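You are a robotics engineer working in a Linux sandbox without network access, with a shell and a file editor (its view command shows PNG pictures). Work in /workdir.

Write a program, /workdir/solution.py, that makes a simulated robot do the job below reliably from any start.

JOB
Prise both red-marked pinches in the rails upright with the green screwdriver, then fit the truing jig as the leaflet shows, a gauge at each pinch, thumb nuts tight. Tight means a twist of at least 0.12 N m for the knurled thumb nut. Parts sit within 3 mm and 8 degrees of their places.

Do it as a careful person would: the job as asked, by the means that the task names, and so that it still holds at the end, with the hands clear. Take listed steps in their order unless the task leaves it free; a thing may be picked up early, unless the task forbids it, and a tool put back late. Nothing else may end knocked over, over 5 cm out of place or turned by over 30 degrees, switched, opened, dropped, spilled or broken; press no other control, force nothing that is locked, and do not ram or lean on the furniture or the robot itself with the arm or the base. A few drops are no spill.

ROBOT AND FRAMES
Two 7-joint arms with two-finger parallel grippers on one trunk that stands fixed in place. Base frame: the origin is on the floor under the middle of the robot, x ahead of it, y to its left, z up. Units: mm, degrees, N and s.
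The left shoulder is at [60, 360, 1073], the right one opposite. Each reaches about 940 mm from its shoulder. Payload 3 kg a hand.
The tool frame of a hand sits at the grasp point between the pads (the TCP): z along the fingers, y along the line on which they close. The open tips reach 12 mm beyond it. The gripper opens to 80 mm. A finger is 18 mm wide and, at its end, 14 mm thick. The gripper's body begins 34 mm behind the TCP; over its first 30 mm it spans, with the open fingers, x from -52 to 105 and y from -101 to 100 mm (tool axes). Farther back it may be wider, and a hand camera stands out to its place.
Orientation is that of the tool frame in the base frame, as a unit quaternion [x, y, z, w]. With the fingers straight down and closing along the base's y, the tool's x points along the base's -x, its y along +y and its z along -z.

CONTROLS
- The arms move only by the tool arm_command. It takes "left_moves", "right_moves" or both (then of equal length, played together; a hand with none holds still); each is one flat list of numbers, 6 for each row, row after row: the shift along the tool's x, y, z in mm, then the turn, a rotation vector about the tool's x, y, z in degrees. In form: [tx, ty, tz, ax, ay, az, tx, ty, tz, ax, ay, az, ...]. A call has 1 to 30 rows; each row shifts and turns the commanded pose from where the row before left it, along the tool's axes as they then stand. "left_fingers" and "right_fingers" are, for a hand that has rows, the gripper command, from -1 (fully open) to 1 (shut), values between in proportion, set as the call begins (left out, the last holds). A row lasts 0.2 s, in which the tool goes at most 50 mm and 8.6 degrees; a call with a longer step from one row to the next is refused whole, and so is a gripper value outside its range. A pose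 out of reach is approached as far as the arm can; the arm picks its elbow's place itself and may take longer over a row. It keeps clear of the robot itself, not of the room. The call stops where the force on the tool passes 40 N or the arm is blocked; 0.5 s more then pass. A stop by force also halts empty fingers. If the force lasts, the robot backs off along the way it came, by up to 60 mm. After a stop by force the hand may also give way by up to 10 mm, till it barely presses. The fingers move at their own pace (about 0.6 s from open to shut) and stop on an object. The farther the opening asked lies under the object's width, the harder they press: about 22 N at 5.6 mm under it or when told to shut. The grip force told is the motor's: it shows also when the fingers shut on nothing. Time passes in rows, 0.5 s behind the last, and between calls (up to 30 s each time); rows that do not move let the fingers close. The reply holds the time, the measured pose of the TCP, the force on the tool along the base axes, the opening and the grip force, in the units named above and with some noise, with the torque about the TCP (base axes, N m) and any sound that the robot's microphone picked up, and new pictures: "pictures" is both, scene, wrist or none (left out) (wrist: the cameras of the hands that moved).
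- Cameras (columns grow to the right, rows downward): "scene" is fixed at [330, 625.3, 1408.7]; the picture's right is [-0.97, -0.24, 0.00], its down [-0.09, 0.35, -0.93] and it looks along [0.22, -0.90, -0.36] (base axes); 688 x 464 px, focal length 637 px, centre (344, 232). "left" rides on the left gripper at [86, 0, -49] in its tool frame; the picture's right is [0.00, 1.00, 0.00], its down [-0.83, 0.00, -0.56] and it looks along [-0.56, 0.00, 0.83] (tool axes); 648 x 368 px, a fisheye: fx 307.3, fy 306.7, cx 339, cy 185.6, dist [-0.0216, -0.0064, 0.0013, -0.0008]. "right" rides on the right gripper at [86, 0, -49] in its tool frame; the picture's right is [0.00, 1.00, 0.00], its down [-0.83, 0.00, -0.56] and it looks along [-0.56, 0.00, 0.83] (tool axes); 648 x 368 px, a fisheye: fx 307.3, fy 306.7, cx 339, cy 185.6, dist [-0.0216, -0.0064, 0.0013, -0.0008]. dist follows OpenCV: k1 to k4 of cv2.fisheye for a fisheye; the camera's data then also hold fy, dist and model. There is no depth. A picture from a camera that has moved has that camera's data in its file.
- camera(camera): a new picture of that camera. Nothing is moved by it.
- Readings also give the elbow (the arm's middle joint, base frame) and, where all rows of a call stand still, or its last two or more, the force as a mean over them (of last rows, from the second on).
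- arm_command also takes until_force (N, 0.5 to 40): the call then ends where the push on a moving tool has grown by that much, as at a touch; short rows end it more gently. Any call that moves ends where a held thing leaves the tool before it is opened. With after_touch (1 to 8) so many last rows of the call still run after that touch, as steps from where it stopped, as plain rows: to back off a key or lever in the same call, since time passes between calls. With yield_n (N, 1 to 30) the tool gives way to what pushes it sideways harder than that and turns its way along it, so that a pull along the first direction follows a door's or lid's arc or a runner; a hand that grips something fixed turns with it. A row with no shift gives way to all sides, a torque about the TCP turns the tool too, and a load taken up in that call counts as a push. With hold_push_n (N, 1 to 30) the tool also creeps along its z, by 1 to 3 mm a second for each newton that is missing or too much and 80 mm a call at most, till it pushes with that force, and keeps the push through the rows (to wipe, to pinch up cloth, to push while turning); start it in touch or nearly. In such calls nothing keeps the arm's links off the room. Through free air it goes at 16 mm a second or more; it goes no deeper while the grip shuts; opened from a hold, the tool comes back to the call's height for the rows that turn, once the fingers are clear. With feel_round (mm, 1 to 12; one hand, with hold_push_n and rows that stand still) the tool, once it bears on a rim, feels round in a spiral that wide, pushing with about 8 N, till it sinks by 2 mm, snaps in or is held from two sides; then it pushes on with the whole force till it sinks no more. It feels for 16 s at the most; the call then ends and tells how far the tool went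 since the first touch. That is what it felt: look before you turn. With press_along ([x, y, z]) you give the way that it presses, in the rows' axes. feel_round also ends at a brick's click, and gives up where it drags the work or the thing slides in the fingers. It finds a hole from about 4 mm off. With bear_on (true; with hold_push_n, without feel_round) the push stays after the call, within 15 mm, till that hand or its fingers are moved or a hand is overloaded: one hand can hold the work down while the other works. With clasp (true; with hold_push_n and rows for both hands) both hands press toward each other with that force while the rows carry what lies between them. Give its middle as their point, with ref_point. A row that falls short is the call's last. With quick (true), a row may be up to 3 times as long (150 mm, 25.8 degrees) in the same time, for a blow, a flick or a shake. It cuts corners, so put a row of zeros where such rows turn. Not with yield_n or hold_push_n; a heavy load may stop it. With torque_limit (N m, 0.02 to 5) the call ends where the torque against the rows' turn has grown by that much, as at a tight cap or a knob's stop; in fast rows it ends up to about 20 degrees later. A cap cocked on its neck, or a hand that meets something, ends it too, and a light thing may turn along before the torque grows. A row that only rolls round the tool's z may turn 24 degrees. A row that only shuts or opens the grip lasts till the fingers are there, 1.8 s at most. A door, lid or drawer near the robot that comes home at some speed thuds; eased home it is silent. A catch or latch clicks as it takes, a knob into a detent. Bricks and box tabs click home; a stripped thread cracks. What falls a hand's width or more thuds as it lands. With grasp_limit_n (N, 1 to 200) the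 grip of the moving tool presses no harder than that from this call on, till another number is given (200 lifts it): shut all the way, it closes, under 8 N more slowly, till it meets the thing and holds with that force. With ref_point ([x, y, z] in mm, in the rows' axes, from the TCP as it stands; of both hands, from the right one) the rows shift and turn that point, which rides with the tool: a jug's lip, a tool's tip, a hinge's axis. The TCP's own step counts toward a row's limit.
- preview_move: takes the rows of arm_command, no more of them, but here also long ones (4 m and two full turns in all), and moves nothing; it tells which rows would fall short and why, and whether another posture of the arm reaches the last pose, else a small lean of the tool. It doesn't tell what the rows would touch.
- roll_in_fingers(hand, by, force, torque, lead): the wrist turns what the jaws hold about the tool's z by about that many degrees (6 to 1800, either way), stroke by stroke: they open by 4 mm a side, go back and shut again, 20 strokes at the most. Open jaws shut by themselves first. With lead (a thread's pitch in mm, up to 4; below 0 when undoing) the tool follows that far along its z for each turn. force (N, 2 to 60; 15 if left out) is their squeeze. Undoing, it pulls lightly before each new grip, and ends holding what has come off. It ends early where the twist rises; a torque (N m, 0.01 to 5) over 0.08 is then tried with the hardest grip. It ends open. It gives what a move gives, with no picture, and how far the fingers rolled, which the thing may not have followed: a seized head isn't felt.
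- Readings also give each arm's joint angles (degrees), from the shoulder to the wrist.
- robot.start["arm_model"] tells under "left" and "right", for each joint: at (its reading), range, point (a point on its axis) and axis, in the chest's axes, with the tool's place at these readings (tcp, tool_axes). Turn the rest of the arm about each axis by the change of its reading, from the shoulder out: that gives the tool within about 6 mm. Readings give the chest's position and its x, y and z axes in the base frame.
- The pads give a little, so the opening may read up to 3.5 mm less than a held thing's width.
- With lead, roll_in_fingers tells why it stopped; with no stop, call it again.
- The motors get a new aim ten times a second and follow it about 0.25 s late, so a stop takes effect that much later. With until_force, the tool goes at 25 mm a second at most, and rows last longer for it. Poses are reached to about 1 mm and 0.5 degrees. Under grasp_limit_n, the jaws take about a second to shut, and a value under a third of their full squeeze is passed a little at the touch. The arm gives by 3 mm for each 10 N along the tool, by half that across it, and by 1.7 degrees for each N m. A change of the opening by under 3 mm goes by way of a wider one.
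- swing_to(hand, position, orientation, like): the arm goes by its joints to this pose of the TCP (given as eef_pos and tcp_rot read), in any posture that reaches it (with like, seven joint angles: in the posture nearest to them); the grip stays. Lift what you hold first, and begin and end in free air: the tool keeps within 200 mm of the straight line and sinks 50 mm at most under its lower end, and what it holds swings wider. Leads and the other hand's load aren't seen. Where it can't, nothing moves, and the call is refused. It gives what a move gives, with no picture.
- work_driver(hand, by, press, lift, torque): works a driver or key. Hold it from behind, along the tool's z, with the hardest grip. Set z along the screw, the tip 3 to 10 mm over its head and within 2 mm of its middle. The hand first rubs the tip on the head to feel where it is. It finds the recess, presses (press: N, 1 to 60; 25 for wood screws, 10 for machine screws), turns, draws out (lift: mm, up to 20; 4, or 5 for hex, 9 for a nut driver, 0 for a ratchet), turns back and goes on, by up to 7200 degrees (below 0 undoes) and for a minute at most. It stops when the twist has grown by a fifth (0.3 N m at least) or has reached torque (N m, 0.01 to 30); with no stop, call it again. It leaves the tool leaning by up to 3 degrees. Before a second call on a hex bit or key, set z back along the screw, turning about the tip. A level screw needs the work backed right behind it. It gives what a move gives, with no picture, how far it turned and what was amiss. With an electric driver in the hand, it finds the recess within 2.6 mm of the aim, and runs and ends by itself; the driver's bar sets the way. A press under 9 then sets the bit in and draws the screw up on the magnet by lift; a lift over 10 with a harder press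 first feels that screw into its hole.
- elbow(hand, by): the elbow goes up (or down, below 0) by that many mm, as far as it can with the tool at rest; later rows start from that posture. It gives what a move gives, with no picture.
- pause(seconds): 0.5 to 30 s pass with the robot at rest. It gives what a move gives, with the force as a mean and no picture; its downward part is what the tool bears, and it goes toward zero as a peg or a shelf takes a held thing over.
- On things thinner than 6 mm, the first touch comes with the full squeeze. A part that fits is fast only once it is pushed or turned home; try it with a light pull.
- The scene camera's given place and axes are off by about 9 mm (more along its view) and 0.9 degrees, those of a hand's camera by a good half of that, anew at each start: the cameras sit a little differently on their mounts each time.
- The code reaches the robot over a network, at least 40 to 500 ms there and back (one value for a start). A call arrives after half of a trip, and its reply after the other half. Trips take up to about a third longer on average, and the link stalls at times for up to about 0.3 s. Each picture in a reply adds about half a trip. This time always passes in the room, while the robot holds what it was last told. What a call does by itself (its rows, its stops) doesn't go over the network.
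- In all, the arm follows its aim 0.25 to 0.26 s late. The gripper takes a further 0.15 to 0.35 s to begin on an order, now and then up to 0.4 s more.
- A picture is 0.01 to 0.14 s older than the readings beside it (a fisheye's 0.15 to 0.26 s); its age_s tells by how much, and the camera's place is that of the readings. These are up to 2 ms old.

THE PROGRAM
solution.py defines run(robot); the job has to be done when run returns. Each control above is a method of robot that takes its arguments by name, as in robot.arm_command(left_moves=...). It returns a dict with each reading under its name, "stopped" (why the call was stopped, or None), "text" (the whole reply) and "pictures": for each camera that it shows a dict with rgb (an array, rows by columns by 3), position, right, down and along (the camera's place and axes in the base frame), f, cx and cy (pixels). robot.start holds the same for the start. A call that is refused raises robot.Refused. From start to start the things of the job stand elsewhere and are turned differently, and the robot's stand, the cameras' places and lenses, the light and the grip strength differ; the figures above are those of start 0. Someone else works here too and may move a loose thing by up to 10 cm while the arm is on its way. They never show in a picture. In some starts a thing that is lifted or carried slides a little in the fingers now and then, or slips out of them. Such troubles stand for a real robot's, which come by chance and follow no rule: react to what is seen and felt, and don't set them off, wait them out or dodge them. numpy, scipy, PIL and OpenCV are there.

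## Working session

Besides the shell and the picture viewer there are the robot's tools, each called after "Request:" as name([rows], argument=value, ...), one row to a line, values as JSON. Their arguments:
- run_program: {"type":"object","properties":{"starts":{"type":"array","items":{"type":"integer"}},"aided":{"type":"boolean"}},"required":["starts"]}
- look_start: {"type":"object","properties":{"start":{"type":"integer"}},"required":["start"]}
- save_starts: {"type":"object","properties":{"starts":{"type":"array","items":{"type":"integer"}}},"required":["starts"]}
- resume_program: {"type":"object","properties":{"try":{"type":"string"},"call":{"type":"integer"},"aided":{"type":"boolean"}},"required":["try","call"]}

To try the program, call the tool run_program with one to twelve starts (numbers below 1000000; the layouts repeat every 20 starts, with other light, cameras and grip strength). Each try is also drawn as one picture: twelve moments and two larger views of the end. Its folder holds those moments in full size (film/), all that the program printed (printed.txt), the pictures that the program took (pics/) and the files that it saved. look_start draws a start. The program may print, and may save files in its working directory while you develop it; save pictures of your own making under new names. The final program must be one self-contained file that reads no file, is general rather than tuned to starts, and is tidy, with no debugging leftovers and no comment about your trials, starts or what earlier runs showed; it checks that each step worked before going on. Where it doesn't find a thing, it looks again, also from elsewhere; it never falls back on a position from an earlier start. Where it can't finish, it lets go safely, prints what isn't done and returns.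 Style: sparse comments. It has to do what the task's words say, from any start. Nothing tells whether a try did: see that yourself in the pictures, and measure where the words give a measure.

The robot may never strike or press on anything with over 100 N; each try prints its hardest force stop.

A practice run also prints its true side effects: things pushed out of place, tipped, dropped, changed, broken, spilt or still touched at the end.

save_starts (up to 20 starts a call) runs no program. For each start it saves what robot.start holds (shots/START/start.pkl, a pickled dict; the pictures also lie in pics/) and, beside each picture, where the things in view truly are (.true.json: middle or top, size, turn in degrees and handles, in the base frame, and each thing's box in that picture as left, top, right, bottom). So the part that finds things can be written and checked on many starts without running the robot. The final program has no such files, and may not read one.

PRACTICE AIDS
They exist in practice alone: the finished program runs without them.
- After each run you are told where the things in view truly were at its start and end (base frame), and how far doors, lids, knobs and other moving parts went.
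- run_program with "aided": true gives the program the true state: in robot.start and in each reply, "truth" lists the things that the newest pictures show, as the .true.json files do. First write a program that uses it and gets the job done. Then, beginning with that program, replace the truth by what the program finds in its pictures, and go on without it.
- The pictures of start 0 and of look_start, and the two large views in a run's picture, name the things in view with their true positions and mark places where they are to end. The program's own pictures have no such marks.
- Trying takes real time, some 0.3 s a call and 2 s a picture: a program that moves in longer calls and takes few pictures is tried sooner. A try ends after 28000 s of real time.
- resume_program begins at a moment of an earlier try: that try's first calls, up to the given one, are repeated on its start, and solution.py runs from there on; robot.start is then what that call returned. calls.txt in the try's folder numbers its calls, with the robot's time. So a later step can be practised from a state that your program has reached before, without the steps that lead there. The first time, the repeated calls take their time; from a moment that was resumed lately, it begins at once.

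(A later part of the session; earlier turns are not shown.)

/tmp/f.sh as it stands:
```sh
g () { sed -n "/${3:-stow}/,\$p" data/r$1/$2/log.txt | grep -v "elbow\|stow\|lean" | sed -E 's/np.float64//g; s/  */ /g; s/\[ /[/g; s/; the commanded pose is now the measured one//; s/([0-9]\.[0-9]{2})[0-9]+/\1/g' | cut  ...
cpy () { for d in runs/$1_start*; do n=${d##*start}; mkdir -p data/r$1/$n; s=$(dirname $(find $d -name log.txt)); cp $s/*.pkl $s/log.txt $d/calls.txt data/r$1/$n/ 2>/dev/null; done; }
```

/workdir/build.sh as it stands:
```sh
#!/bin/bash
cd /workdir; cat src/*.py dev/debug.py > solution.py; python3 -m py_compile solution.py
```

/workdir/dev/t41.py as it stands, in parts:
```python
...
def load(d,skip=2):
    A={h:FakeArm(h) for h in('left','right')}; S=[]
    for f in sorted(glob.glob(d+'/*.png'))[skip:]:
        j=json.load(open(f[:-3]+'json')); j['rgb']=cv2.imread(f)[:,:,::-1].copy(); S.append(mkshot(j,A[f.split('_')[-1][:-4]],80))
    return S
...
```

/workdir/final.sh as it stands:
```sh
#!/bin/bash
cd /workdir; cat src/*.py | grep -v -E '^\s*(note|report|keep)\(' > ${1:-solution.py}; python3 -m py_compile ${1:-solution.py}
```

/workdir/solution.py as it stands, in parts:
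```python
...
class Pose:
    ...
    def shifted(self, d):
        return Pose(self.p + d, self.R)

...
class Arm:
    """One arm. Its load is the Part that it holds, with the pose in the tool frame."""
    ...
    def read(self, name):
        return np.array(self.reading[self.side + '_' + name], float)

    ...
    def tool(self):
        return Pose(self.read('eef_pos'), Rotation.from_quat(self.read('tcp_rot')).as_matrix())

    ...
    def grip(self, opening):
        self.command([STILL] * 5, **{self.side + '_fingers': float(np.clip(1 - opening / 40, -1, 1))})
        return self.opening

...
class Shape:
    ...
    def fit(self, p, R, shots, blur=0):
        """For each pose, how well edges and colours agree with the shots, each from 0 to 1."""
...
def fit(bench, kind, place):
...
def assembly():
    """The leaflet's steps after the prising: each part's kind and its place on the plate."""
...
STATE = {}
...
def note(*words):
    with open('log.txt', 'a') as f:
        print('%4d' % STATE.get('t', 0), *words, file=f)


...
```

```bash
cd /workdir; ./final.sh /tmp/final.py; awk '/^class Shot/,/^# -+ free space/' /tmp/final.py | head -150; cat src/e_cal.py | grep -v -E '^\s*(note|report|keep)\('
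```

```text
class Shot:
    """A picture of a hand's camera."""

    def __init__(self, data, arm):
        self.arm, self.lens, self.rgb = arm, data, np.asarray(data['rgb'], np.uint8)
        self.tool, self.opening = arm.tool, arm.opening
        axes = Rotation.from_matrix(np.array([data['right'], data['down'], data['along']]).T)
        self.given = Pose(data['position'], axes.as_matrix())
        self.remount()

    def mounted(self, mount):
        return self.given @ Pose(mount[:3], turn(mount[3:], 1))

    def remount(self):
        c = self.lens
        self.eye, self.maps = self.mounted(self.arm.mount), {}
        self.open = np.zeros(self.rgb.shape[:2], np.uint8)
        cv2.circle(self.open, (round(c['cx']), round(c['cy'])), round(1.03 * c['f']), 1, -1)
        self.open[[0, -1]] = self.open[:, [0, -1]] = 0
        for (low, high), side in itertools.product(FINGER, (-1, 1)):
            P = box_points(np.array(low) - 1.0, np.array(high) + 1.0, 9) + Y * self.opening / 2
            outline = self.project(self.tool(P * [1, side, 1]))
            cv2.fillConvexPoly(self.open, cv2.convexHull(outline.astype(np.int32)), 0)

    def project(self, points, eye=None):
        return self.pixels((eye or self.eye).local(points))

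    def pixels(self, Q):
        c, k = self.lens, [float(v) for v in self.lens['dist']]
        r = np.sqrt(Q[..., 0] ** 2 + Q[..., 1] ** 2 + 1e-9)
        t = np.arctan2(r, Q[..., 2])
        t2 = np.minimum(t * t, 2.0)
        s = t * (1 + t2 * (k[0] + t2 * (k[1] + t2 * (k[2] + t2 * k[3])))) / r
        return np.stack([c['cx'] + c['f'] * s * Q[..., 0], c['cy'] + c['fy'] * s * Q[..., 1]], -1)

    def shows(self, points):
        return sample(self.open, self.project(points)) > 0

    def worth(self, points):
        """How good a view this is of the points: near, from above, and not hidden by the fingers."""
        ray = self.eye.p - points
        distance = np.linalg.norm(ray, axis=-1)
        return self.shows(points) * ramp(ray[..., 2] / distance, 0.5, 0.9) * (200 / distance) ** 2

    def plan(self, image, frame, xs, ys, z=0.0):
        """The image as seen square on to a plane of the frame; rows follow x."""
        return sample(image, self.project(frame(grid(xs, ys, [z]))).reshape(len(xs), len(ys), 2))

    def colour(self, name):
        if name not in self.maps:
            hsv = cv2.cvtColor(cv2.GaussianBlur(self.rgb * self.arm.balance, (0, 0), 0.6), cv2.COLOR_RGB2HSV)
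            self.maps[name] = np.uint8(255 * COLOURS[name](*cv2.split(hsv)) * self.open)
        return self.maps[name]

    def slopes(self, blur):
        image = np.log(cv2.GaussianBlur(self.rgb.mean(2, np.float32), (0, 0), blur) + 12)
        return np.hypot(cv2.Scharr(image, -1, 1, 0), cv2.Scharr(image, -1, 0, 1)) / 32

    def detail(self):
        """Where the edges are neither soft, like a shadow's, nor long and straight."""
        if 'detail' not in self.maps:
            sharp = ramp(cv2.dilate(self.slopes(0.7), np.ones((3, 3), np.uint8)) / (self.slopes(3) + 1e-4), 1.4, 2.0)
            self.maps['detail'] = np.uint8(255 * sharp * self.open * (1 - long_lines(self.edges(0, False))))
        return np.float32(self.maps['detail']) / 255

    def clutter(self):
        strong = ramp(self.slopes(1), 0.02, 0.05) * cv2.erode(self.detail(), np.ones((5, 5), np.uint8))
        return cv2.GaussianBlur(strong, (0, 0), 7)

    @functools.lru_cache(32)
    def edges(self, blur, curved):
        """Edges of any contrast, as the cosine and sine of twice their normal's angle; if curved, only the detail."""
        if blur:
            return cv2.GaussianBlur(self.edges(0, curved), (0, 0), blur) * math.hypot(1, blur)
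        if curved:
            return self.edges(0, False) * self.detail()[..., None]
        image = cv2.GaussianBlur(self.rgb.astype(np.float32), (0, 0), 0.7)
        gx, gy = cv2.Scharr(image, -1, 1, 0) / 32, cv2.Scharr(image, -1, 0, 1) / 32
        xx, xy, yy = (gx * gx).mean(2), (gx * gy).mean(2), (gy * gy).mean(2)
        level = cv2.dilate(xx + yy, np.ones((5, 5), np.uint8)) + (0.6 + 0.012 * image.mean(2)) ** 2
        return np.dstack([xx - yy, 2 * xy]) * (self.open / level)[..., None]


# ---------------------------------------------------------------- free space


# ---------------------------------------------------------------- calibration

STRIPES = grid([-25, 25], [-85, 85], [0])


def yellowness(shot):
    return shot.rgb @ np.float32([0.5, 0.5, -1])


def stripe_spots(shot, plate):
    """Pairs of a stripe's middle on the plate and its pixel, for the stripes in plain view."""
    xs, ys = steps(-55, 55, 0.5), steps(-135, 135, 0.5)
    r, g, b = np.moveaxis(shot.plan(shot.rgb, plate, xs, ys), -1, 0)
    mask = ((r + g) / 2 - b > 0.13 * (r + g + b) + 8) & (g > 0.68 * r)
    _, _, stats, middles = cv2.connectedComponentsWithStats(mask.astype(np.uint8))
    for (_, _, length, width, area), (column, row) in zip(stats[1:], middles[1:]):
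        spot = np.array([xs[0] + row / 2, ys[0] + column / 2, 0])
        stripe = STRIPES[np.argmin(np.linalg.norm(STRIPES - spot, axis=1))]
        if 68 < length < 96 and width < 24 and 600 < area < 1400:
            yield stripe, shot.project(plate(spot))


def stripe_edges(spread):
    along = [[s * (3 + spread), t, 0, s, 0, 0] for s in (-1, 1) for t in np.linspace(-17, 17, 7)]
    ends = [[t, s * (20 + spread), 0, 0, s, 0] for s in (-1, 1) for t in (-1.5, 0, 1.5)]
    edges = np.array(along + ends)
    return (STRIPES[:, None] + edges[:, :3]).reshape(-1, 3), np.tile(edges[:, 3:], (4, 1))


def measure_stripes(shot, plate):
    """Where the stripes' edges truly lie in the picture: which were seen, pixels and normals."""
    P, N = stripe_edges(0)
    uv = shot.project(plate(P))
    t = unit(shot.project(plate(P + 0.1 * np.cross(N, Z))) - uv)
    n = np.c_[t[:, 1], -t[:, 0]]
    n *= np.sign(((shot.project(plate(P + 0.1 * N)) - uv) * n).sum(1))[:, None]
    across = uv[:, None] + np.linspace(-3.5, 3.5, 29)[:, None] * n[:, None]
    v = sample(yellowness(shot), across)
    inner, outer = v[:, :3].mean(1), v[:, -3:].mean(1)
    shift = ((v.mean(1) - outer) / np.maximum(inner - outer, 1) - 0.5) * 7.25
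    seen = (inner > 35) & (outer < -0.06 * inner) & (np.abs(shift) < 2) & shot.shows(plate(P))
    return seen, uv + n * shift[:, None], n


def calibrate(shots, plate):
    """Fits the cameras' mounts and the plate's pose to the plate's yellow stripes."""
    arms = list(dict.fromkeys(s.arm for s in shots))
    x = np.r_[plate.p, heading(plate.R[:, 0]), 0, np.concatenate([a.mount for a in arms])]

    def seen_at(x, shot, points):
        mount = x[5:].reshape(-1, 6)[arms.index(shot.arm)]
        return shot.project(flat_pose(*x[:4])(points), shot.mounted(mount))

    def spot_errors(x):
        return [seen_at(x, s, stripe) - uv for s, stripe, uv in found]

    def edge_errors(x):
        P = stripe_edges(x[4])[0]
        return [((seen_at(x, s, P) - uv) * n).sum(1)[seen] for s, seen, uv, n in found]

    for errors in (spot_errors, spot_errors, edge_errors, edge_errors):
        if errors is spot_errors:
            found = [(s, *pair) for s in shots for pair in stripe_spots(s, plate)]
        else:
            found = [(s, *measure_stripes(s, plate)) for s in shots]
        prior = np.r_[0, 0, 0, 0, 1, np.tile([0.03] * 3 + [0.5] * 3, len(arms))]
        fit = least_squares(lambda x: np.concatenate(errors(x) + [x * prior]), x, loss='soft_l1', f_scale=0.3)
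        x, plate = fit.x, flat_pose(*fit.x[:4])
        for arm, mount in zip(arms, x[5:].reshape(-1, 6)):
            arm.mount = mount
        for shot in shots:
            shot.remount()
    views = [sum(s.arm is arm and seen.sum() > 15 for s, seen, _, _ in found) for arm in arms]
    return plate, min(views) >= 4 and np.median(np.abs(fit.fun)) < 0.3


def balance_colours(arm, shots, plate):
    """Takes the colour cast out of an arm's pictures, by the grey of the mat round the plate."""
    mat = plate(grid([-120, -95, -70, 70], steps(-140, 140, 10), [-12]))
    shots = [shot for shot in shots if shot.arm is arm]
    seen = np.vstack([sample(shot.rgb, shot.project(mat[shot.worth(mat) > 0])) for shot in shots]) + 1
    arm.balance = np.float32(np.median(seen.mean(1, keepdims=True) / seen, 0))
    for shot in shots:
        shot.maps = {}
```

```bash
cd /workdir; cat src/f_shape.py src/h_site.py | grep -v -E '^\s*(note|report|keep)\('; head -14 src/b_shot.py
```

```text
# ---------------------------------------------------------------- shapes and their fit to pictures

def best_fit(fits):
    return max(fits, key=lambda fit: fit[0])


class Shape:
    """Samples of a thing's edges (point, tangent, two face normals, rounded) and coloured faces.

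    outline names a colour that must end at the thing's outline; a curved thing isn't matched to long lines.
    """

    def __init__(self, outline=None, curved=False):
        self.lines = np.zeros((0, 13), np.float32)
        self.faces, self.outline, self.curved = {}, outline, curved

    def line(self, P, T, A, B, rounded=False):
        rows = np.hstack([*np.broadcast_arrays(P, T, A, B), np.full((len(P), 1), rounded)])
        self.lines = np.vstack([self.lines, rows]).astype(np.float32)

    def face(self, colour, P, N, weight=1.0):
        rows = np.hstack([*np.broadcast_arrays(P, N), np.full((len(P), 1), weight)])
        self.faces[colour] = np.vstack([self.faces.get(colour, rows[:0]), rows]).astype(np.float32)

    def circle(self, radius, z, up, count, middle=(0, 0), outer=False):
        out = spokes(count)
        self.line(out * radius + [*middle, z], np.cross(Z, out), Z * up, out if outer else Z * up)

    def drum(self, radius, low, high, count, colour, bevel=0.0):
        out = spokes(count)
        for z, up in ((low, -1), (high, 1)):
            self.circle(radius - bevel, z, up, count, outer=True)
        for z in (0.7 * low + 0.3 * high, 0.3 * low + 0.7 * high):
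            self.line(out * radius + Z * z, Z, out @ turn(Z, 180 / count), out @ turn(Z, -180 / count), True)
        self.face(colour, out[::2] * radius + Z * (low + high) / 2, out[::2])

    def box(self, low, high, step, colour, hidden=None, paint=None):
        """A box, less its side whose normal is hidden; paint is the spacing of its colour samples."""
        bounds, E = np.array([low, high], float), np.eye(3)
        inner = lambda k, gap: (lambda v: (v[1:] + v[:-1]) / 2)(steps(*bounds[:, k], gap))
        sides = [(k, s, E[k] * (2 * s - 1)) for k in range(3) for s in (0, 1)]
        sides = [side for side in sides if hidden is None or side[2] @ hidden < 1]
        for (i, s, A), (j, t, B) in itertools.combinations(sides, 2):
            if i != j:
                k = 3 - i - j
                self.line(E[i] * bounds[s, i] + E[j] * bounds[t, j] + np.outer(inner(k, step), E[k]), E[k], A, B)
        for i, s, N in sides:
            self.face(colour, grid(*[[bounds[s, i]] if k == i else inner(k, paint or 2 * step) for k in range(3)]), N)

    def fit(self, p, R, shots, blur=0):
        """For each pose, how well edges and colours agree with the shots, each from 0 to 1."""
        totals = np.zeros((6, len(p)))
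        P, T, A, B, rounded = np.split(self.lines, [3, 6, 9, 12], axis=1)
        for shot in shots:
            Q = (shot.eye.R.T @ R).astype(np.float32)
            t = shot.eye.local(p).astype(np.float32)
            eye = -np.einsum('hi,hij->hj', t, Q)
            facing = lambda P, N: (eye @ N.T - (P * N).sum(1)) / np.linalg.norm(eye, axis=1, keepdims=True)
            moved = lambda V: (Q.reshape(-1, 3) @ V.T).reshape(len(p), 3, -1).transpose(0, 2, 1)
            a, b = facing(P, A), facing(P, B)
            plain = np.where(rounded.T > 0, a * b < 0, ramp(np.maximum(a, b), 0.03, 0.4))
            h, k = np.nonzero(plain)
            points = moved(P)[h, k] + t[h]
            uv = shot.pixels(points)
            dx, dy = (shot.pixels(points + 0.5 * moved(T)[h, k]) - uv).T
            c, s = sample(shot.edges(blur, self.curved), uv).T
            length = dx * dx + dy * dy + 1e-9
            weight = np.sqrt(length) * plain[h, k]
            totals[0] += np.bincount(h, weight * (c * (dy * dy - dx * dx) - 2 * s * dx * dy) / length, len(p))
            totals[1] += np.bincount(h, weight, len(p))
            for colour, rows in self.faces.items():
                plain = ramp(facing(rows[:, :3], rows[:, 3:6]), 0, 0.6)
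                h, k = np.nonzero(plain)
                value = sample(shot.colour(colour), shot.pixels(moved(rows[:, :3])[h, k] + t[h])) / 255
                weight = rows[k, 6] * plain[h, k]
                totals[2] += np.bincount(h, value * weight, len(p))
                totals[3] += np.bincount(h, np.maximum(weight, 0), len(p))
            if self.outline:
                h, k = np.nonzero(a * b < 0)
                value = sample(shot.colour(self.outline), shot.pixels(moved(P + 3.5 * unit(A + B))[h, k] + t[h])) / 255
                totals[4] += np.bincount(h, value, len(p))
                totals[5] += np.bincount(h, None, len(p))
        edge, inside, outside = totals[::2] / (totals[1::2] + 1e-6)
        return edge, inside - outside if self.faces else np.ones(len(p))

    def score(self, p, R, shots, blur=0):
        parts = [self.fit(p[i:i + 1500], R[i:i + 1500], shots, blur) for i in range(0, len(p), 1500)]
        edge, colour = np.hstack(parts)
        return edge + 0.6 * (colour - 1)

    def refine(self, pose, shots, spread, blurs=(2, 2, 1, 1, 1, 0, 0, 0, 0, 0), count=120, axes=np.eye(3)):
        """Climbs from the pose to a better one; spread is the first step along and about each of the axes."""
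        random = np.random.default_rng(0)
        mean, scatter = np.zeros(6), np.diag(np.square(spread, dtype=float))
        poses = lambda D: (pose.p + D[:, :3] @ axes.T, turn(D[:, 3:] @ axes.T, 1) @ pose.R)
        for blur in blurs:
            D = random.multivariate_normal(np.zeros(6), scatter, count)
            best = D[np.argsort(-self.score(*poses(mean + D), shots, blur))[:count // 8]]
            mean, scatter = mean + best.mean(0), 0.3 * scatter + 0.7 * best.T @ best / len(best)
        p, R = poses(mean[None])
        return self.score(p, R, shots)[0], Pose(p[0], R[0])

    def search(self, places, turns, shots, spread, tries=3, blur=2):
        """The best fit that grows from any of the places in any of the turns."""
        p, R = np.repeat(places, len(turns), 0), np.tile(turns, (len(places), 1, 1))
        scores = self.score(p, R, shots, blur).reshape(len(places), len(turns))
        starts = [Pose(places[scores[:, k].argmax()], turns[k]) for k in np.argsort(-scores.max(0))[:tries]]
        fits = [self.refine(s, shots, spread, (blur, 2, 1, 1, 0), 80) for s in starts]
        return self.refine(best_fit(fits)[1], shots, np.array(spread) / 3, (1, 0, 0, 0, 0, 0))


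def yaw_turns(angles):
    return np.array([turn(Z, a) for a in angles])


# ---------------------------------------------------------------- the work place

PLATE_BOXES = np.array([([-45, -140, MAT], [45, 140, 0]),
                        ([-10, -132, 0], [10, 132, 3]), ([-5, -132, 0], [5, 132, RAIL_TOP]),
                        ([-18.5, PINCH - 21, 0], [-6, PINCH + 21, 17]), ([6, -PINCH - 21, 0], [18.5, 21 - PINCH, 17])])


def plate_points():
    stud = np.vstack([drum_points(5.7, 0, 27), drum_points(4, 27, STUD_TOP)])
    screws = [drum_points(4, 0, 1) + p for p in grid([-33, 33], [-128, 128], [0])]
    return np.vstack([box_points(*box, 2.5) for box in PLATE_BOXES] + [stud + p for p in STUDS] + screws)


def board_points():
    pegs = [(5, -63, y) for y in (-49, -16.3, 16.3, 49)]
    pegs += [(r, x, y) for r, x in ((5, -20.5), (3, 22)) for y in (-35, 35)]
    return np.vstack([box_points(BOARD * [-1, -1, 0], BOARD, 2.5)] +
                     [drum_points(r, 0, 6) + [x, y, BOARD[2]] for r, x, y in pegs])


def tray_points():
    x, y, z = TRAY
    return np.vstack([box_points(*b, 3) * [s, s, 1] for s in (-1, 1)
                      for b in (([x, -y, 0], [x + 8, y, z]), ([-x, y, 0], [x, y + 8, z]))])


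def leaflet_points():
    sheet = leaflet_sheet(steps(0, 328, 6), steps(-211, 211, 6))
    back = [grid(steps(0, 200, 6), steps(-211, 211, 6), [6]), grid([200], steps(-211, 211, 8), steps(0, 260, 8))]
    return np.vstack([sheet] + back)


def stand_points():
    return np.vstack([box_points([-30, -30, 0], [30, 30, 6], 2.5), box_points(POST * [-1, -1, 0], POST, 3)])


CLOUDS = {'plate': plate_points(), 'board': board_points(), 'tray': tray_points(),
          'leaflet': leaflet_points(), 'stand': stand_points(), 'driver': DRIVER.cloud}
SHAPES = {'plate': plate_shape(), 'board': board_shape(), 'tray': tray_shape(),
          'leaflet': leaflet_shape(), 'stand': stand_shape()}
STOWED = Pose([0, 0, 8])


class Site:
    """What is known of the bench: the poses of its fixed things, and the parts."""

    def __init__(self):
        self.fixed, self.parts, self.suspects, self.dismissed = {}, [], [], []

    @property
    def plate(self):
        return self.fixed['plate']

    @property
    def floor(self):
        return self.plate.p[2] + MAT

    def lacks(self, kind):
        return sum(part.kind is kind for part in self.parts) < kind.count

    def dismissals(self, part):
        """How often a close look has shown no such part there."""
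        return sum(other.kind is part.kind and clash(part, other) for other in self.dismissed)

    def points(self, without=None):
        clouds = [pose(CLOUDS[name]) for name, pose in self.fixed.items()]
        return np.vstack(clouds + [part.points() for part in self.parts if part is not without])

    def level(self, points):
        """The height of the flat support under the points."""
        on = lambda name, half: (np.abs(self.fixed[name].local(points)[..., :2]) < half).all(-1)
        return self.floor - MAT * on('plate', [45, 140]) + BOARD[2] * on('board', BOARD[:2])

    def worth(self, shot, points):
        """The worth of a view, unless the plate, the board or the stand hides the points or comes close to it."""
        worth = shot.worth(points)
        for name, half in (('plate', [45, 140, 8]), ('board', BOARD + 8 * Z), ('stand', POST)):
            a, b = self.fixed[name].local(points), self.fixed[name].local(shot.eye.p)
            t = (np.outer([-1, 1], half)[:, None] - a) / (b - a + 1e-9)
            enters, leaves = t.min(0).max(1), t.max(0).min(1)
            worth[(0 < enters) & (enters < leaves)] *= 0.1
        return worth

    def misfit(self, part):
        """How far the part's body would reach into its support or the rails, or hover over everything."""
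        inner, P = part.pose(part.kind.body * (1 - 2 / part.kind.half)), part.points()
        sunk = [-box_distance(self.plate.local(inner), *box).min() for box in PLATE_BOXES]
        feet = P[P[:, 2] < P[:, 2].min() + 3] if slope(part.up) > 45 else P
        others = Space(self.points(part), 0, 0).within(part.pose.p - 50, part.pose.p + 50).points
        gap = min((feet[:, 2] - self.level(feet)).min(), cKDTree(others).query(feet)[0].min())
        return max(0, (self.level(inner) - inner[:, 2]).max(), 2 * max(sunk), gap - 2)

    def spots(self, step, inset=8):
        """Places all over the supports, where a part might lie."""
        x, y = TRAY[:2] - inset
        P = self.fixed['tray'](grid(steps(-x, x, step), steps(-y, y, step), [0]))
        behind = self.fixed['leaflet'].local(P)
        P = P[(behind[:, 0] < 0) | (np.abs(behind[:, 1]) > 210)]
        P[:, 2] = self.level(P)
        return P


# ---------------------------------------------------------------- finding the parts

ANY_TURN = [turn(Z, a) @ turn(Y, b) @ turn(X, c)
            for a, b, c in grid(range(0, 180, 20), [-45, -22, 0, 22, 45, 90], range(0, 360, 24))]


def best_views(site, shots, point, count, size=15):
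    worths = np.array([site.worth(shot, point[None])[0] * shot.shows(point + size * spokes(4)).all() for shot in shots])
    return [shots[i] for i in np.argsort(-worths)[:count] if worths[i] > 0]


def votes(site, shots, places, measure):
    """The mean of measure(shot, places) over the shots, each by its worth."""
    total, weight = np.zeros(len(places)), np.full(len(places), 0.2)
    for shot in shots:
        worth = site.worth(shot, places)
        seen = worth > 0.1
        if seen.any():
            total[seen] += worth[seen] * measure(shot, places[seen])
            weight[seen] += worth[seen]
    return total / weight


def peaks(places, values, least, apart, count):
    order = np.argsort(-values)[:(values > least).sum()]
    while len(order) and count:
        yield places[order[0]]
        order, count = order[np.linalg.norm(places[order, :2] - places[order[0], :2], axis=1) > apart], count - 1


def colour_votes(site, shots, places, colour):
    patch = 6 * np.vstack([spokes(6), [0, 0, 0]])
    share = lambda shot, P: sample(shot.colour(colour), shot.project(P[:, None] + patch)).mean(1) / 255
    return votes(site, shots, places, share)


def ring_votes(site, shots, places):
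    ring = Shape(curved=True)
    for up, (radius, count) in itertools.product((1, -1), ((10, 12), (6, 8))):
        ring.circle(radius, 4 * up, up, count)
        ring.face('black', spokes(2) * 8 + 4 * up * Z, Z * up)
    return votes(site, shots, places, lambda shot, P: ring.score(P, np.tile(np.eye(3), (len(P), 1, 1)), [shot], 1))


def clutter_votes(site, shots, places):
    """How busy all the shots are where nothing is known to be."""
    known = site.points()
    free = cKDTree(known[known[:, 2] > site.level(known) + 0.5, :2]).query(places[:, :2])[0] > 4
    return free * votes(site, shots, places, lambda shot, P: np.log1p(100 * sample(shot.clutter(), shot.project(P))))


def blob_middle(places, values, start, radius):
    for _ in range(5):
        near = np.linalg.norm(places[:, :2] - start[:2], axis=1) < radius
        start = np.average(places[near], 0, values[near] ** 2 + 1e-9)
    return start


def tilts(angle, count, sweep=360):
    return [turn(Z, a) @ turn(X, angle) for a in np.arange(count) * sweep / count]


def leans(angle):
    return [turn(axis, angle) for axis in spokes(8)]


def rests(kind, on_board):
    """The ways in which a part can lie on a flat support: its turns, and the height of its middle."""
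    if kind.round:
        return [(tilts(0, 1), kind.half[2]), (tilts(90, 12, 180), kind.half[0])]
    if kind is BRIDGE:
        return [(tilts(0, 18, 180), kind.half[2]), (tilts(90, 18, 180), kind.half[1])]
    upright = tilts(0, 18, 180)
    return [(upright, 20), (tilts(90, 30), 8), (tilts(180, 18, 180), 7)] + ([(upright, 7)] if on_board else [])


def fit_part(site, kind, near, shots, reach=6):
    """The part of this kind that best explains what the shots show near the point."""
    places = near + grid(steps(-reach, reach, 3), steps(-reach, reach, 3), [0])
    places[:, 2] = site.level(places)

    def best(places, turns, spread, tries, blur=2):
        score, pose = kind.shape.search(places, np.array(turns), shots, spread, tries, blur)
        return Part(kind, pose, score - 0.04 * min(8, site.misfit(Part(kind, pose))))

    on_board = places[:, 2].max() > site.plate.p[2] + 1
    fits = [best(places + Z * height, turns, [1.5, 1.5, 0, 0, 0, 5], 2) for turns, height in rests(kind, on_board)]
    resting = max(fits, key=lambda part: part.score)
    raised = np.vstack([places + Z * (kind.half[2] + z) for z in (3, 8, 13, 18)])
    turns = tilts(20, 6) + tilts(40, 10) + tilts(65, 12) if kind.round else [R @ resting.pose.R for R in leans(25)]
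    fits = [best(raised, [resting.pose.R] + turns, [1.5, 1.5, 2, 6, 6, 5], 3)]
    if not kind.round and -0.2 < max(resting.margin, fits[0].margin) < 0.12:
        fits.append(best(raised[::2], ANY_TURN, [2, 2, 2, 7, 7, 7], 6, 3))
    leaning = max(fits, key=lambda part: part.score)
    return leaning if leaning.score > resting.score + (0.05 if kind.round else 0.12) else resting


def clash(a, b):
    near = b.pose.local(a.pose(a.kind.cloud * 0.6))
    return box_distance(near, -0.7 * b.kind.half, 0.7 * b.kind.half).min() < 0


def contested(site, part, shots, known=None):
    """Whether another part that takes the same room explains the shots as well."""
    rivals = [other for other in site.parts if other is not known and clash(part, other)]
    margin = lambda other: other.kind.shape.refine(other.pose, shots, [1, 1, 1, 2, 2, 2])[0] - other.kind.least
    return any(other.fitted or other.kind is part.kind or margin(other) > min(part.margin, 0.1) for other in rivals)


def find_parts(site, shots, wanted, spots):
    """Adds the parts that the shots show over the spots, as far as their kinds are wanted and not complete."""
    short = lambda kind: kind in wanted and site.lacks(kind)
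    tried = []

    def follow_up(places, values, least, kinds, count=25, sure=0.02):
        for peak, kind in itertools.product(peaks(places, values, least, 12, count), kinds):
            middle = peak if kind is SPACER else blob_middle(places, values, peak, kind.half[0] + 4)
            taken = any(np.linalg.norm((part.points() - peak)[:, :2], axis=1).min() < 7 for part in site.parts)
            if taken or not short(kind) or any(k is kind and np.hypot(*(p - middle)[:2]) < 4 for k, p in tried):
                continue
            tried.append((kind, middle))
            views = best_views(site, shots, middle, 3, kind.half[0])
            part = len(views) > 1 and fit_part(site, kind, middle, views)
            if part and part.margin > -0.15 and site.dismissals(part) < 2 and not contested(site, part, views):
                (site.parts if part.margin > sure else site.suspects).append(part)

    places = np.vstack([spots[::2] + 9 * Z, spots[::2] + 22 * Z])
    for colour, least, kinds in (('red', 0.3, (BRIDGE, ROLLER)), ('brass', 0.5, (GAUGE, NUT))):
        if any(map(short, kinds)):
            follow_up(places, colour_votes(site, shots, places, colour), least, kinds)
    if short(SPACER):
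        follow_up(spots + 4 * Z, ring_votes(site, shots, spots + 4 * Z), 0.18, [SPACER])
    if any(map(short, KINDS)):
        follow_up(spots + 11 * Z, clutter_votes(site, shots, spots + 11 * Z), 1.5, KINDS, 20, 0.1)


# ---------------------------------------------------------------- pictures

def ramp(v, a, b):
    return np.clip((v - a) / (b - a), 0, 1)


def band(v, a, b, c, d):
    return ramp(v, a, b) * ramp(v, d, c)


# How well hue, saturation and value fit each colour.
COLOURS = {
```

```bash
cd /workdir; cat > dev/hook_stud.py <<'EOF'


def tasks(bench):
    yield 'finding the things', bench.survey
    for kind, place in assembly()[2:9]:
        yield 'fitting a ' + kind.name, lambda kind=kind, place=place: fit(bench, kind, bench.plate @ place)


_measure, _probe = measure_load, Arm.probe


def measure_load(bench, arm, surely):
    _measure(bench, arm, surely)
    key = 'stud' + arm.load.kind.name
    STATE[key] = STATE.get(key, 0) + 1
    STATE['drop'] = STATE[key] in (1, 3)


def probe(self, tool, force=4):
    if not STATE.pop('drop', False):
        return _probe(self, tool, force)
    _probe(self, self.tool.shifted(-15 * Z), force)
    self.grip(self.opening + 10)
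    note('HOOK shut on', self.grip(0))
    return True


Arm.probe = probe
EOF
./build.sh; cat dev/hook_stud.py >> solution.py; python3 -m py_compile solution.py
```

```text
(no output)
```

Request:
run_program(starts=[126,122], aided=true)

```text
start 126: the program ran to its end; ended at 900 s after 538 calls; force stops 0; side effects: none; picture: runs/032_start126/film.png
truly, at the start (base frame, mm): groove gauge middle [480.0, -203.0, 979.0], turned -90.0 degrees; groove gauge middle [591.0, -302.0, 973.0], turned 89.0 degrees; spacer middle [368.0, 156.0, 964.0], turned 143.0 degrees; spacer middle [380.0, -141.0, 964.0], turned 103.0 degrees; ball roller middle [500.0, -100.0, 972.0], turned -109.0 degrees; ball roller middle [499.0, -41.0, 972.0], turned 117.0 degrees; spacer middle [348.0, -342.0, 964.0], turned 159.0 degrees; spacer middle [523.0, -263.0, 964.0], turned 90.0 degrees; roller bridge middle [377.0, 227.0, 964.0], turned -54.0 degrees; knurled thumb nut middle [440.0, -203.0, 986.0], turned -90.0 degrees; knurled thumb nut middle [531.0, -337.0, 967.0], turned 27.0 degrees; green flat screwdriver middle [470.0, 225.0, 1070.0], turned 47.0 degrees; jig parts board middle [418.0, -238.0, 972.0], turned -90.0 degrees; jig leaflet middle [635.0, -20.0, 1093.0], turned -90.0 degrees; near pinched rail middle [438.0, 85.0, 982.0], turned to 18.0 degrees (shut -2.0, open 24.0); far pinched rail middle [442.0, -85.0, 982.0], turned to 18.0 degrees (shut -2.0, open 24.0)
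truly, at the end (base frame, mm): groove gauge middle [480.0, -203.0, 979.0], turned -90.0 degrees; groove gauge middle [591.0, -302.0, 973.0], turned 89.0 degrees; ball roller middle [463.0, 0.0, 985.0], turned -78.0 degrees; ball roller middle [417.0, 0.0, 985.0], turned 162.0 degrees; spacer middle [463.0, 0.0, 995.0], turned -143.0 degrees; spacer middle [417.0, 0.0, 995.0], turned 86.0 degrees; roller bridge middle [440.0, 0.0, 1004.0], turned -90.0 degrees; knurled thumb nut middle [440.0, -203.0, 986.0], turned -90.0 degrees; knurled thumb nut middle [531.0, -337.0, 967.0], turned 27.0 degrees; green flat screwdriver middle [470.0, 225.0, 1070.0], turned 47.0 degrees; jig parts board middle [418.0, -238.0, 972.0], turned -90.0 degrees; vice jaw middle [208.0, 600.0, 970.0], slid to 0.0 (shut 0.0, open 80.0); far pinched rail middle [442.0, -85.0, 982.0], turned to 18.0 degrees (shut -2.0, open 24.0); near pinched rail middle [438.0, 85.0, 982.0], turned to 18.0 degrees (shut -2.0, open 24.0)
truly, parts that move: near pinched rail turns from -2 (shut) to 24 (open) degrees: 18 at the start, 18 to 18 on the way, 18 at the end; far pinched rail turns from -2 (shut) to 24 (open) degrees: 18 at the start, 18 to 18 on the way, 18 at the end; top tool cabinet drawer slides from 0 (shut) to 375 (open) mm: 0 at the start, 0 to 0 on the way, 0 at the end; vice jaw slides from 0 (shut) to 80 (open) mm: 0 at the start, 0 to 0 on the way, 0 at the end; bottom right small parts cabinet drawer slides from 0 (shut) to 125 (open) mm: 0 at the start, 0 to 0 on the way, 0 at the end; second tool cabinet drawer slides from 0 (shut) to 375 (open) mm: 0 at the start, 0 to 0 on the way, 0 at the end
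Done: both pinches are upright and the jig is fitted.

start 122: the program ran to its end; ended at 785 s after 418 calls; force stops 0; side effects: none; picture: runs/032_start122/film.png
truly, at the start (base frame, mm): groove gauge middle [617.0, -326.0, 979.0], turned -89.0 degrees; groove gauge middle [690.0, -422.0, 973.0], turned -43.0 degrees; spacer middle [509.0, -164.0, 964.0], turned 108.0 degrees; spacer middle [654.0, -128.0, 964.0], turned 114.0 degrees; ball roller middle [621.0, -30.0, 977.0], turned -61.0 degrees; ball roller middle [502.0, -66.0, 965.0], turned 26.0 degrees; spacer middle [461.0, -226.0, 964.0], turned -110.0 degrees; spacer middle [598.0, -439.0, 964.0], turned -25.0 degrees; roller bridge middle [507.0, 29.0, 964.0], turned -121.0 degrees; knurled thumb nut middle [562.0, -357.0, 986.0], turned 34.0 degrees; knurled thumb nut middle [578.0, -397.0, 986.0], turned -89.0 degrees; green flat screwdriver middle [620.0, 125.0, 1070.0], turned 47.0 degrees; near pinched rail middle [588.0, -15.0, 982.0], turned to 18.0 degrees (shut -2.0, open 24.0); jig parts board middle [556.0, -362.0, 972.0], turned -89.0 degrees; far pinched rail middle [592.0, -185.0, 982.0], turned to 18.0 degrees (shut -2.0, open 24.0); jig leaflet middle [784.0, -132.0, 1093.0], turned -91.0 degrees
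truly, at the end (base frame, mm): groove gauge middle [617.0, -326.0, 979.0], turned -89.0 degrees; groove gauge middle [690.0, -422.0, 973.0], turned -43.0 degrees; spacer middle [567.0, -100.0, 976.0], turned 33.0 degrees; spacer middle [613.0, -100.0, 976.0], turned 115.0 degrees; ball roller middle [613.0, -100.0, 985.0], turned -60.0 degrees; ball roller middle [567.0, -100.0, 985.0], turned 41.0 degrees; spacer middle [567.0, -100.0, 995.0], turned -101.0 degrees; spacer middle [613.0, -100.0, 995.0], turned -83.0 degrees; roller bridge middle [590.0, -100.0, 1004.0], turned -89.0 degrees; knurled thumb nut middle [562.0, -357.0, 986.0], turned 34.0 degrees; knurled thumb nut middle [578.0, -397.0, 986.0], turned -89.0 degrees; vice jaw middle [358.0, 500.0, 970.0], slid to 0.0 (shut 0.0, open 80.0); jig parts board middle [556.0, -362.0, 972.0], turned -89.0 degrees; green flat screwdriver middle [620.0, 125.0, 1070.0], turned 47.0 degrees
truly, parts that move: near pinched rail turns from -2 (shut) to 24 (open) degrees: 18 at the start, 18 to 18 on the way, 18 at the end; far pinched rail turns from -2 (shut) to 24 (open) degrees: 18 at the start, 18 to 18 on the way, 18 at the end; top tool cabinet drawer slides from 0 (shut) to 375 (open) mm: 0 at the start, 0 to 0 on the way, 0 at the end; vice jaw slides from 0 (shut) to 80 (open) mm: 0 at the start, 0 to 0 on the way, 0 at the end; vice screw bar turns from 0 (shut) to 200 (open) degrees: 0 at the start, 0 to 0 on the way, 0 at the end; second tool cabinet drawer slides from 0 (shut) to 375 (open) mm: 0 at the start, 0 to 0 on the way, 0 at the end; bottom right small parts cabinet drawer slides from 0 (shut) to 125 (open) mm: 0 at the start, 0 to 0 on the way, 0 at the end
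Done: both pinches are upright and the jig is fitted.
```

```bash
cd /workdir; . /tmp/f.sh; cpy 032; for n in 126 122; do echo == $n; g 032 $n "inspect" 130 | grep -v "hover\|grasp\|picked\|load" | head -70; done
```

```text
== 126
 187 inspect spacer right [-59.8 -141. -8. ] 0 0.57 TRUE[-0.1 -0.3 0.3] t0
 202 inspect spacer right [-54.1 -151.2 -8. ] 0 0.05 TRUE[-59.9 64.8 0.3] t0
 202 forget 
 212 search spacer 3 [(array([-114.4, -85.8, -8. ]), 0.61)] 
 218 inspect spacer right [-114.4 -85.9 -8. ] 0 0.62 TRUE[0.5 -0.4 0.3] t0
 255 HOOK shut on 7.3
 255 down 35.0 of 47.0 [-0.1 -0.2]
 255 let go 35.0 7.3 None
 266 inspect spacer right [-22.8 -0.8 4. ] 0 0.25 TRUE[-0. 0.4 0.3] t0
 266 forget 
 277 search spacer 3 [(array([-22.8, -0.1, 4. ]), 0.27), (array([-22.8, -0.1, 4. ]), 0.27), (array([-22.9, -0.1, 4. ]), 0.27), (ar
 291 inspect spacer right [-22.8 -0.2 4. ] 0 0.29 TRUE[-0. -0.2 0.3] t0
 300 inspect spacer right [-22.7 0.1 4. ] 0 0.29 TRUE[-0.1 -0.5 0.3] t0
 312 inspect roller right [59.1 -40.8 0.4] 23 0.56 TRUE[0. -0.7 -0.1] t23
 366 set down [-98.1 3.9 -3.5] 5 8 [-0.4 -0.3 0.8]
 386 inspect spacer left [-71.9 156.2 -8. ] 0 0.71 TRUE[0.2 -0.6 0.3] t0
 418 down 27.5 of 47.0 [-1. 1.]
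 424 feel -0.2 [0.7 -0.5]
 435 sits spacer 0.31 [0.3 0.4 0.3] 2.1 TRUE[-0.1 -0.8 -0. ] t0
 456 inspect roller right [-97.3 3.4 -6.5] 0 0.61 TRUE[0.4 -0.7 -0.2] t0
 492 HOOK shut on 7.6
 492 down 27.1 of 39.0 [1.2 -0.3]
 492 let go 27.1 7.6 None
 502 inspect roller right [-23.5 0.1 13.5] 2 0.41 TRUE[0.7 -0.5 -0.2] t0
 513 inspect roller right [59.9 -100.2 0.4] 22 0.56 TRUE[0.2 -0.2 -0.1] t23
 560 set down [-97.1 -19.8 -3.5] 4 8 [0.7 -0. 0.6]
 575 inspect roller right [-95.6 -19.7 -6.5] 0 0.6 TRUE[-0.2 -0.6 -0.2] t0
 606 down 5.2 of 39.0 [-0.2 -0.9]
 612 feel -0.2 [-0.3 0. ]
 621 sits roller 0.41 [-0.2 0.4 0.6] 0.3 TRUE[0.4 -0.9 -0.8] t0
 628 inspect spacer right [82.6 -263. -8. ] 0 0.54 TRUE[0.4 -0.5 0.3] t0
 670 HOOK shut on 7.6
 670 down 16.0 of 28.0 [0. -0.4]
 670 let go 16.0 7.6 None
 679 inspect spacer right [-23.4 0.4 24. ] 4 0.33 TRUE[0.5 -0.8 -0.8] t0
 690 inspect spacer right [-91.9 -341.7 -7.2] 1 0.54 TRUE[-0.2 -0.7 -0.5] t0
 727 down 8.3 of 28.0 [0.3 -0.1]
 731 feel 0.4 [-0.9 0.2]
 741 sits spacer 0.31 [0.1 -0.3 0.7] 3.1 TRUE[0. -0.1 -0.4] t0
 758 inspect bridge left [-63.1 227. -6.4] 0 0.75 TRUE[0.4 -0.4 -1.4] t0
 798 HOOK shut on 0.0
 798 down 20.3 of 20.0 [-0.3 0.1]
 798 let go 20.3 0.0 None
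 814 inspect bridge right [3.2 2.2 25.2] 54 -0.25 TRUE[-3. -2.6 7. ] t2
 814 forget 
 825 search bridge 3 [] 
 859 search bridge 10 [(array([0. , -0.5, 32. ]), 0.38)] 
 881 inspect bridge right [-0.1 -0.1 32.2] 4 0.37 TRUE[0.3 -0.3 0.1] t2
 881 forget 
 889 sits bridge 0.34 [0.1 0.1 1.2] 1.8 TRUE[0. -0.5 -0.4] t2
 894 inspect bridge right [0.1 -0.3 32.3] 2 0.39 TRUE[0. -0.1 0. ] t2
 899 end: real 841 s, cpu 202 s, 119 pictures
== 122
 213 inspect spacer right [-81.5 -63.7 -8. ] 0 0.58 TRUE[0.3 0. -0.3] t0
 255 HOOK shut on 7.4
 255 down 35.8 of 47.0 [0.6 0.3]
 255 let go 35.8 7.4 None
 269 inspect spacer right [-23.2 0.4 4. ] 0 0.26 TRUE[-0. -0.1 -0.3] t0
 278 inspect spacer right [63.9 -27.7 -8. ] 0 0.59 TRUE[-0.1 0.1 -0.3] t0
 320 down 23.6 of 47.0 [-0.4 0.1]
 327 feel -0.0 [-0.6 0.1]
 339 sits spacer 0.39 [-0.6 0. 0.5] 2.8 TRUE[0.4 0.3 -0.8] t0
 348 inspect roller right [-88.3 34.5 -6.5] 0 0.62 TRUE[0.1 -0.2 -0.8] t0
 387 HOOK shut on 7.7
 387 down 28.2 of 39.0 [-0.6 0.2]
 387 let go 28.2 7.7 None
 400 inspect roller right [-22.7 0.2 13.6] 1 0.41 TRUE[-0.5 0.1 -0.9] t0
 411 inspect roller right [30.4 69.8 5.5] 0 0.58 TRUE[0.3 0.5 -0.8] t0
 452 down 1.2 of 39.0 [-0.5 -0.1]
 464 sits roller 0.37 [-0.5 0.2 0.4] 1.8 TRUE[0.3 0.1 -1.2] t0
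 472 inspect spacer right [-129.3 -125.9 -8. ] 0 0.58 TRUE[0.2 0.1 -0.3] t0
 489 inspect spacer right [-124.3 -123.4 -2. ] 90 0.04 TRUE[23.2 74.7 -6.3] t0
 489 forget 
 502 search spacer 3 [(array([-101. , -49.1, -8. ]), 0.57)] 
 511 inspect spacer right [-101.3 -49.1 -8. ] 0 0.52 TRUE[0.1 0.4 -0.3] t0
 554 HOOK shut on 7.4
 554 down 16.6 of 28.0 [0.5 0.3]
 554 let go 16.6 7.4 None
 566 inspect spacer right [-23.3 -0.1 22.7] 4 0.31 TRUE[0.1 0.4 0.1] t0
 580 inspect spacer right [8. -339.1 -8. ] 0 0.47 TRUE[-0.1 0.5 -0.3] t0
 620 down 7.2 of 28.0 [-0.3 0.9]
 625 feel -0.3 [-0.6 -0.1]
 639 sits spacer 0.34 [-0.6 -0.2 0.1] 1.3 TRUE[0.4 0.5 -0.4] t0
 648 inspect bridge right [-83.3 128.7 -7.5] 0 0.81 TRUE[0. 0.5 -0.8] t0
 694 HOOK shut on 0.0
 694 down 7.5 of 20.0 [0.4 0.3]
 694 let go 7.5 0.0 None
 705 inspect bridge right [-0.5 0.3 32.5] 1 0.34 TRUE[0.3 -0. -0.7] t0
 705 forget 
 719 search bridge 3 [] 
 751 search bridge 10 [] 
 769 sits bridge 0.31 [-0.1 0. 2.1] 0.9 TRUE[-0.1 0.3 -1.9] t0
 776 inspect bridge right [-0.7 0.1 32.5] 2 0.42 TRUE[0.5 0.2 -0.8] t0
 785 end: real 679 s, cpu 141 s, 98 pictures
```

```bash
cd /workdir; ./final.sh; python3 dev/lint.py solution.py; wc -l solution.py; awk 'length>120' solution.py | wc -l; grep -n -E "note\(|keep\(|report\(|check\(|truth|open\(|pickle|STATE|print\(|#" solution.py | cut -c1-170; cp solution.py data/final_a.py; md5sum solution.py
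```

```text
unused def run
undefined set()
unused globals []
2228 solution.py
0
96:# ---------------------------------------------------------------- pictures
106:# How well hue, saturation and value fit each colour.
222:# ---------------------------------------------------------------- free space
239:# The hand as boxes in the tool frame; a finger's y counts from its pad.
289:# ---------------------------------------------------------------- arms
477:# ---------------------------------------------------------------- calibration
563:# ---------------------------------------------------------------- shapes and their fit to pictures
678:# ---------------------------------------------------------------- the things of the job
679:# The plate's frame has its origin on top of the plate, midway between the studs, and y along the rails.
873:# ---------------------------------------------------------------- the work place
975:# ---------------------------------------------------------------- finding the parts
1111:# ---------------------------------------------------------------- getting about and looking
1113:# For the left arm: the point on the plate to aim at, the hand's yaw, pitch and roll, and the distance.
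1190:        # With the upper arm upright, the shoulder's joints can turn back while the hand hardly moves.
1388:# ---------------------------------------------------------------- planning grasps
1595:# ---------------------------------------------------------------- handling the parts
1732:        # A nut takes the thread only with its lower side; upside down it slides all the way.
1736:        # If the part has slid on or jams, the fingers must not pull at the stud.
1883:def recheck(bench, kind, place):
1902:# ---------------------------------------------------------------- prising
2184:# ---------------------------------------------------------------- the job
2197:        yield 'checking a ' + kind.name, lambda kind=kind, place=place: recheck(bench, kind, bench.plate @ place)
2209:            print('The %s hand is not clear: %s.' % (arm.side, trouble))
2221:            print('Trouble with %s: %s.' % (to_do[0][0], trouble))
2226:        print('Not done: %s.' % ', '.join(name for name, _ in to_do))
2228:        print('Done: both pinches are upright and the jig is fitted.')
bb6b8f15fc1211eb1a994bb5b61526bb  solution.py
```

```bash
cd /workdir; python3 - <<'EOF'
import ast
t=ast.parse(open('solution.py').read())
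for f in ast.walk(t):
    if isinstance(f,ast.FunctionDef):
        st={n.id for n in ast.walk(f) if isinstance(n,ast.Name) and isinstance(n.ctx,ast.Store)}|{a.arg for a in f.args.args}
        ld={n.id for n in ast.walk(f) if isinstance(n,ast.Name) and isinstance(n.ctx,ast.Load)}
        u=st-ld-{'_','self'}
        if u: print(f.name,u)
attrs_st={n.attr for n in ast.walk(t) if isinstance(n,ast.Attribute) and isinstance(n.ctx,ast.Store)}
attrs_ld={n.attr for n in ast.walk(t) if isinstance(n,ast.Attribute) and isinstance(n.ctx,ast.Load)}
print(attrs_st-attrs_ld)
EOF
sed -n 104,135p solution.py
```

```text
set()


# How well hue, saturation and value fit each colour.
COLOURS = {
    'red': lambda h, s, v: ramp(np.abs((h + 178) % 360 - 180), 23, 15) * ramp(s, 0.22, 0.38) * ramp(s * v, 9, 17),
    'brass': lambda h, s, v: np.maximum(band(h, 22, 30, 58, 68) * ramp(s + v / 1300, 0.64, 0.73) * ramp(v, 15, 30),
                                        0.6 * ramp(v, 205, 220) * np.maximum(ramp(s, 0.15, 0.1), ramp(h, 46, 52))),
    'wood': lambda h, s, v: band(h, 15, 25, 48, 58) * band(s, 0.12, 0.25, 0.68, 0.85) * ramp(v, 40, 70),
    'green': lambda h, s, v: band(h, 65, 85, 160, 180) * ramp(s, 0.1, 0.22) * ramp(v, 12, 25),
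    'blue': lambda h, s, v: band(h, 185, 200, 230, 245) * ramp(s, 0.18, 0.32) * ramp(v, 25, 45),
    'white': lambda h, s, v: ramp(s, 0.38, 0.26) * ramp(v, 70, 120),
    'steel': lambda h, s, v: ramp(s, 0.75, 0.55) * ramp(v, 18, 45),
    'black': lambda h, s, v: ramp(s * v, 34, 18) * ramp(v, 170, 120),
}


def sample(image, uv):
    flat = np.asarray(uv, np.float32).reshape(-1, 2)
    padded = np.zeros((len(flat) // 512 + 1, 512, 2), np.float32)
    padded.reshape(-1, 2)[:len(flat)] = flat
    values = cv2.remap(image, padded, None, cv2.INTER_LINEAR).reshape(-1, *image.shape[2:])
    return values[:len(flat)].reshape(np.shape(uv)[:-1] + image.shape[2:]).astype(np.float32)


def long_lines(edges, half=30):
    c, s = cv2.split(edges)
    least, lines = np.maximum(0.2, 0.85 * np.hypot(c, s)), np.zeros(c.shape, np.uint8)
    for a in np.radians(np.arange(0, 180, 5)):
        along = cv2.dilate(np.uint8(c * math.cos(2 * a) + s * math.sin(2 * a) > least), np.ones((3, 3), np.uint8))
        x, y = round(-half * math.sin(a)), round(half * math.cos(a))
        line = cv2.line(np.zeros((2 * half + 1,) * 2, np.uint8), (half - x, half - y), (half + x, half + y), 1)
        lines |= cv2.morphologyEx(along, cv2.MORPH_OPEN, line, borderValue=0)
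```

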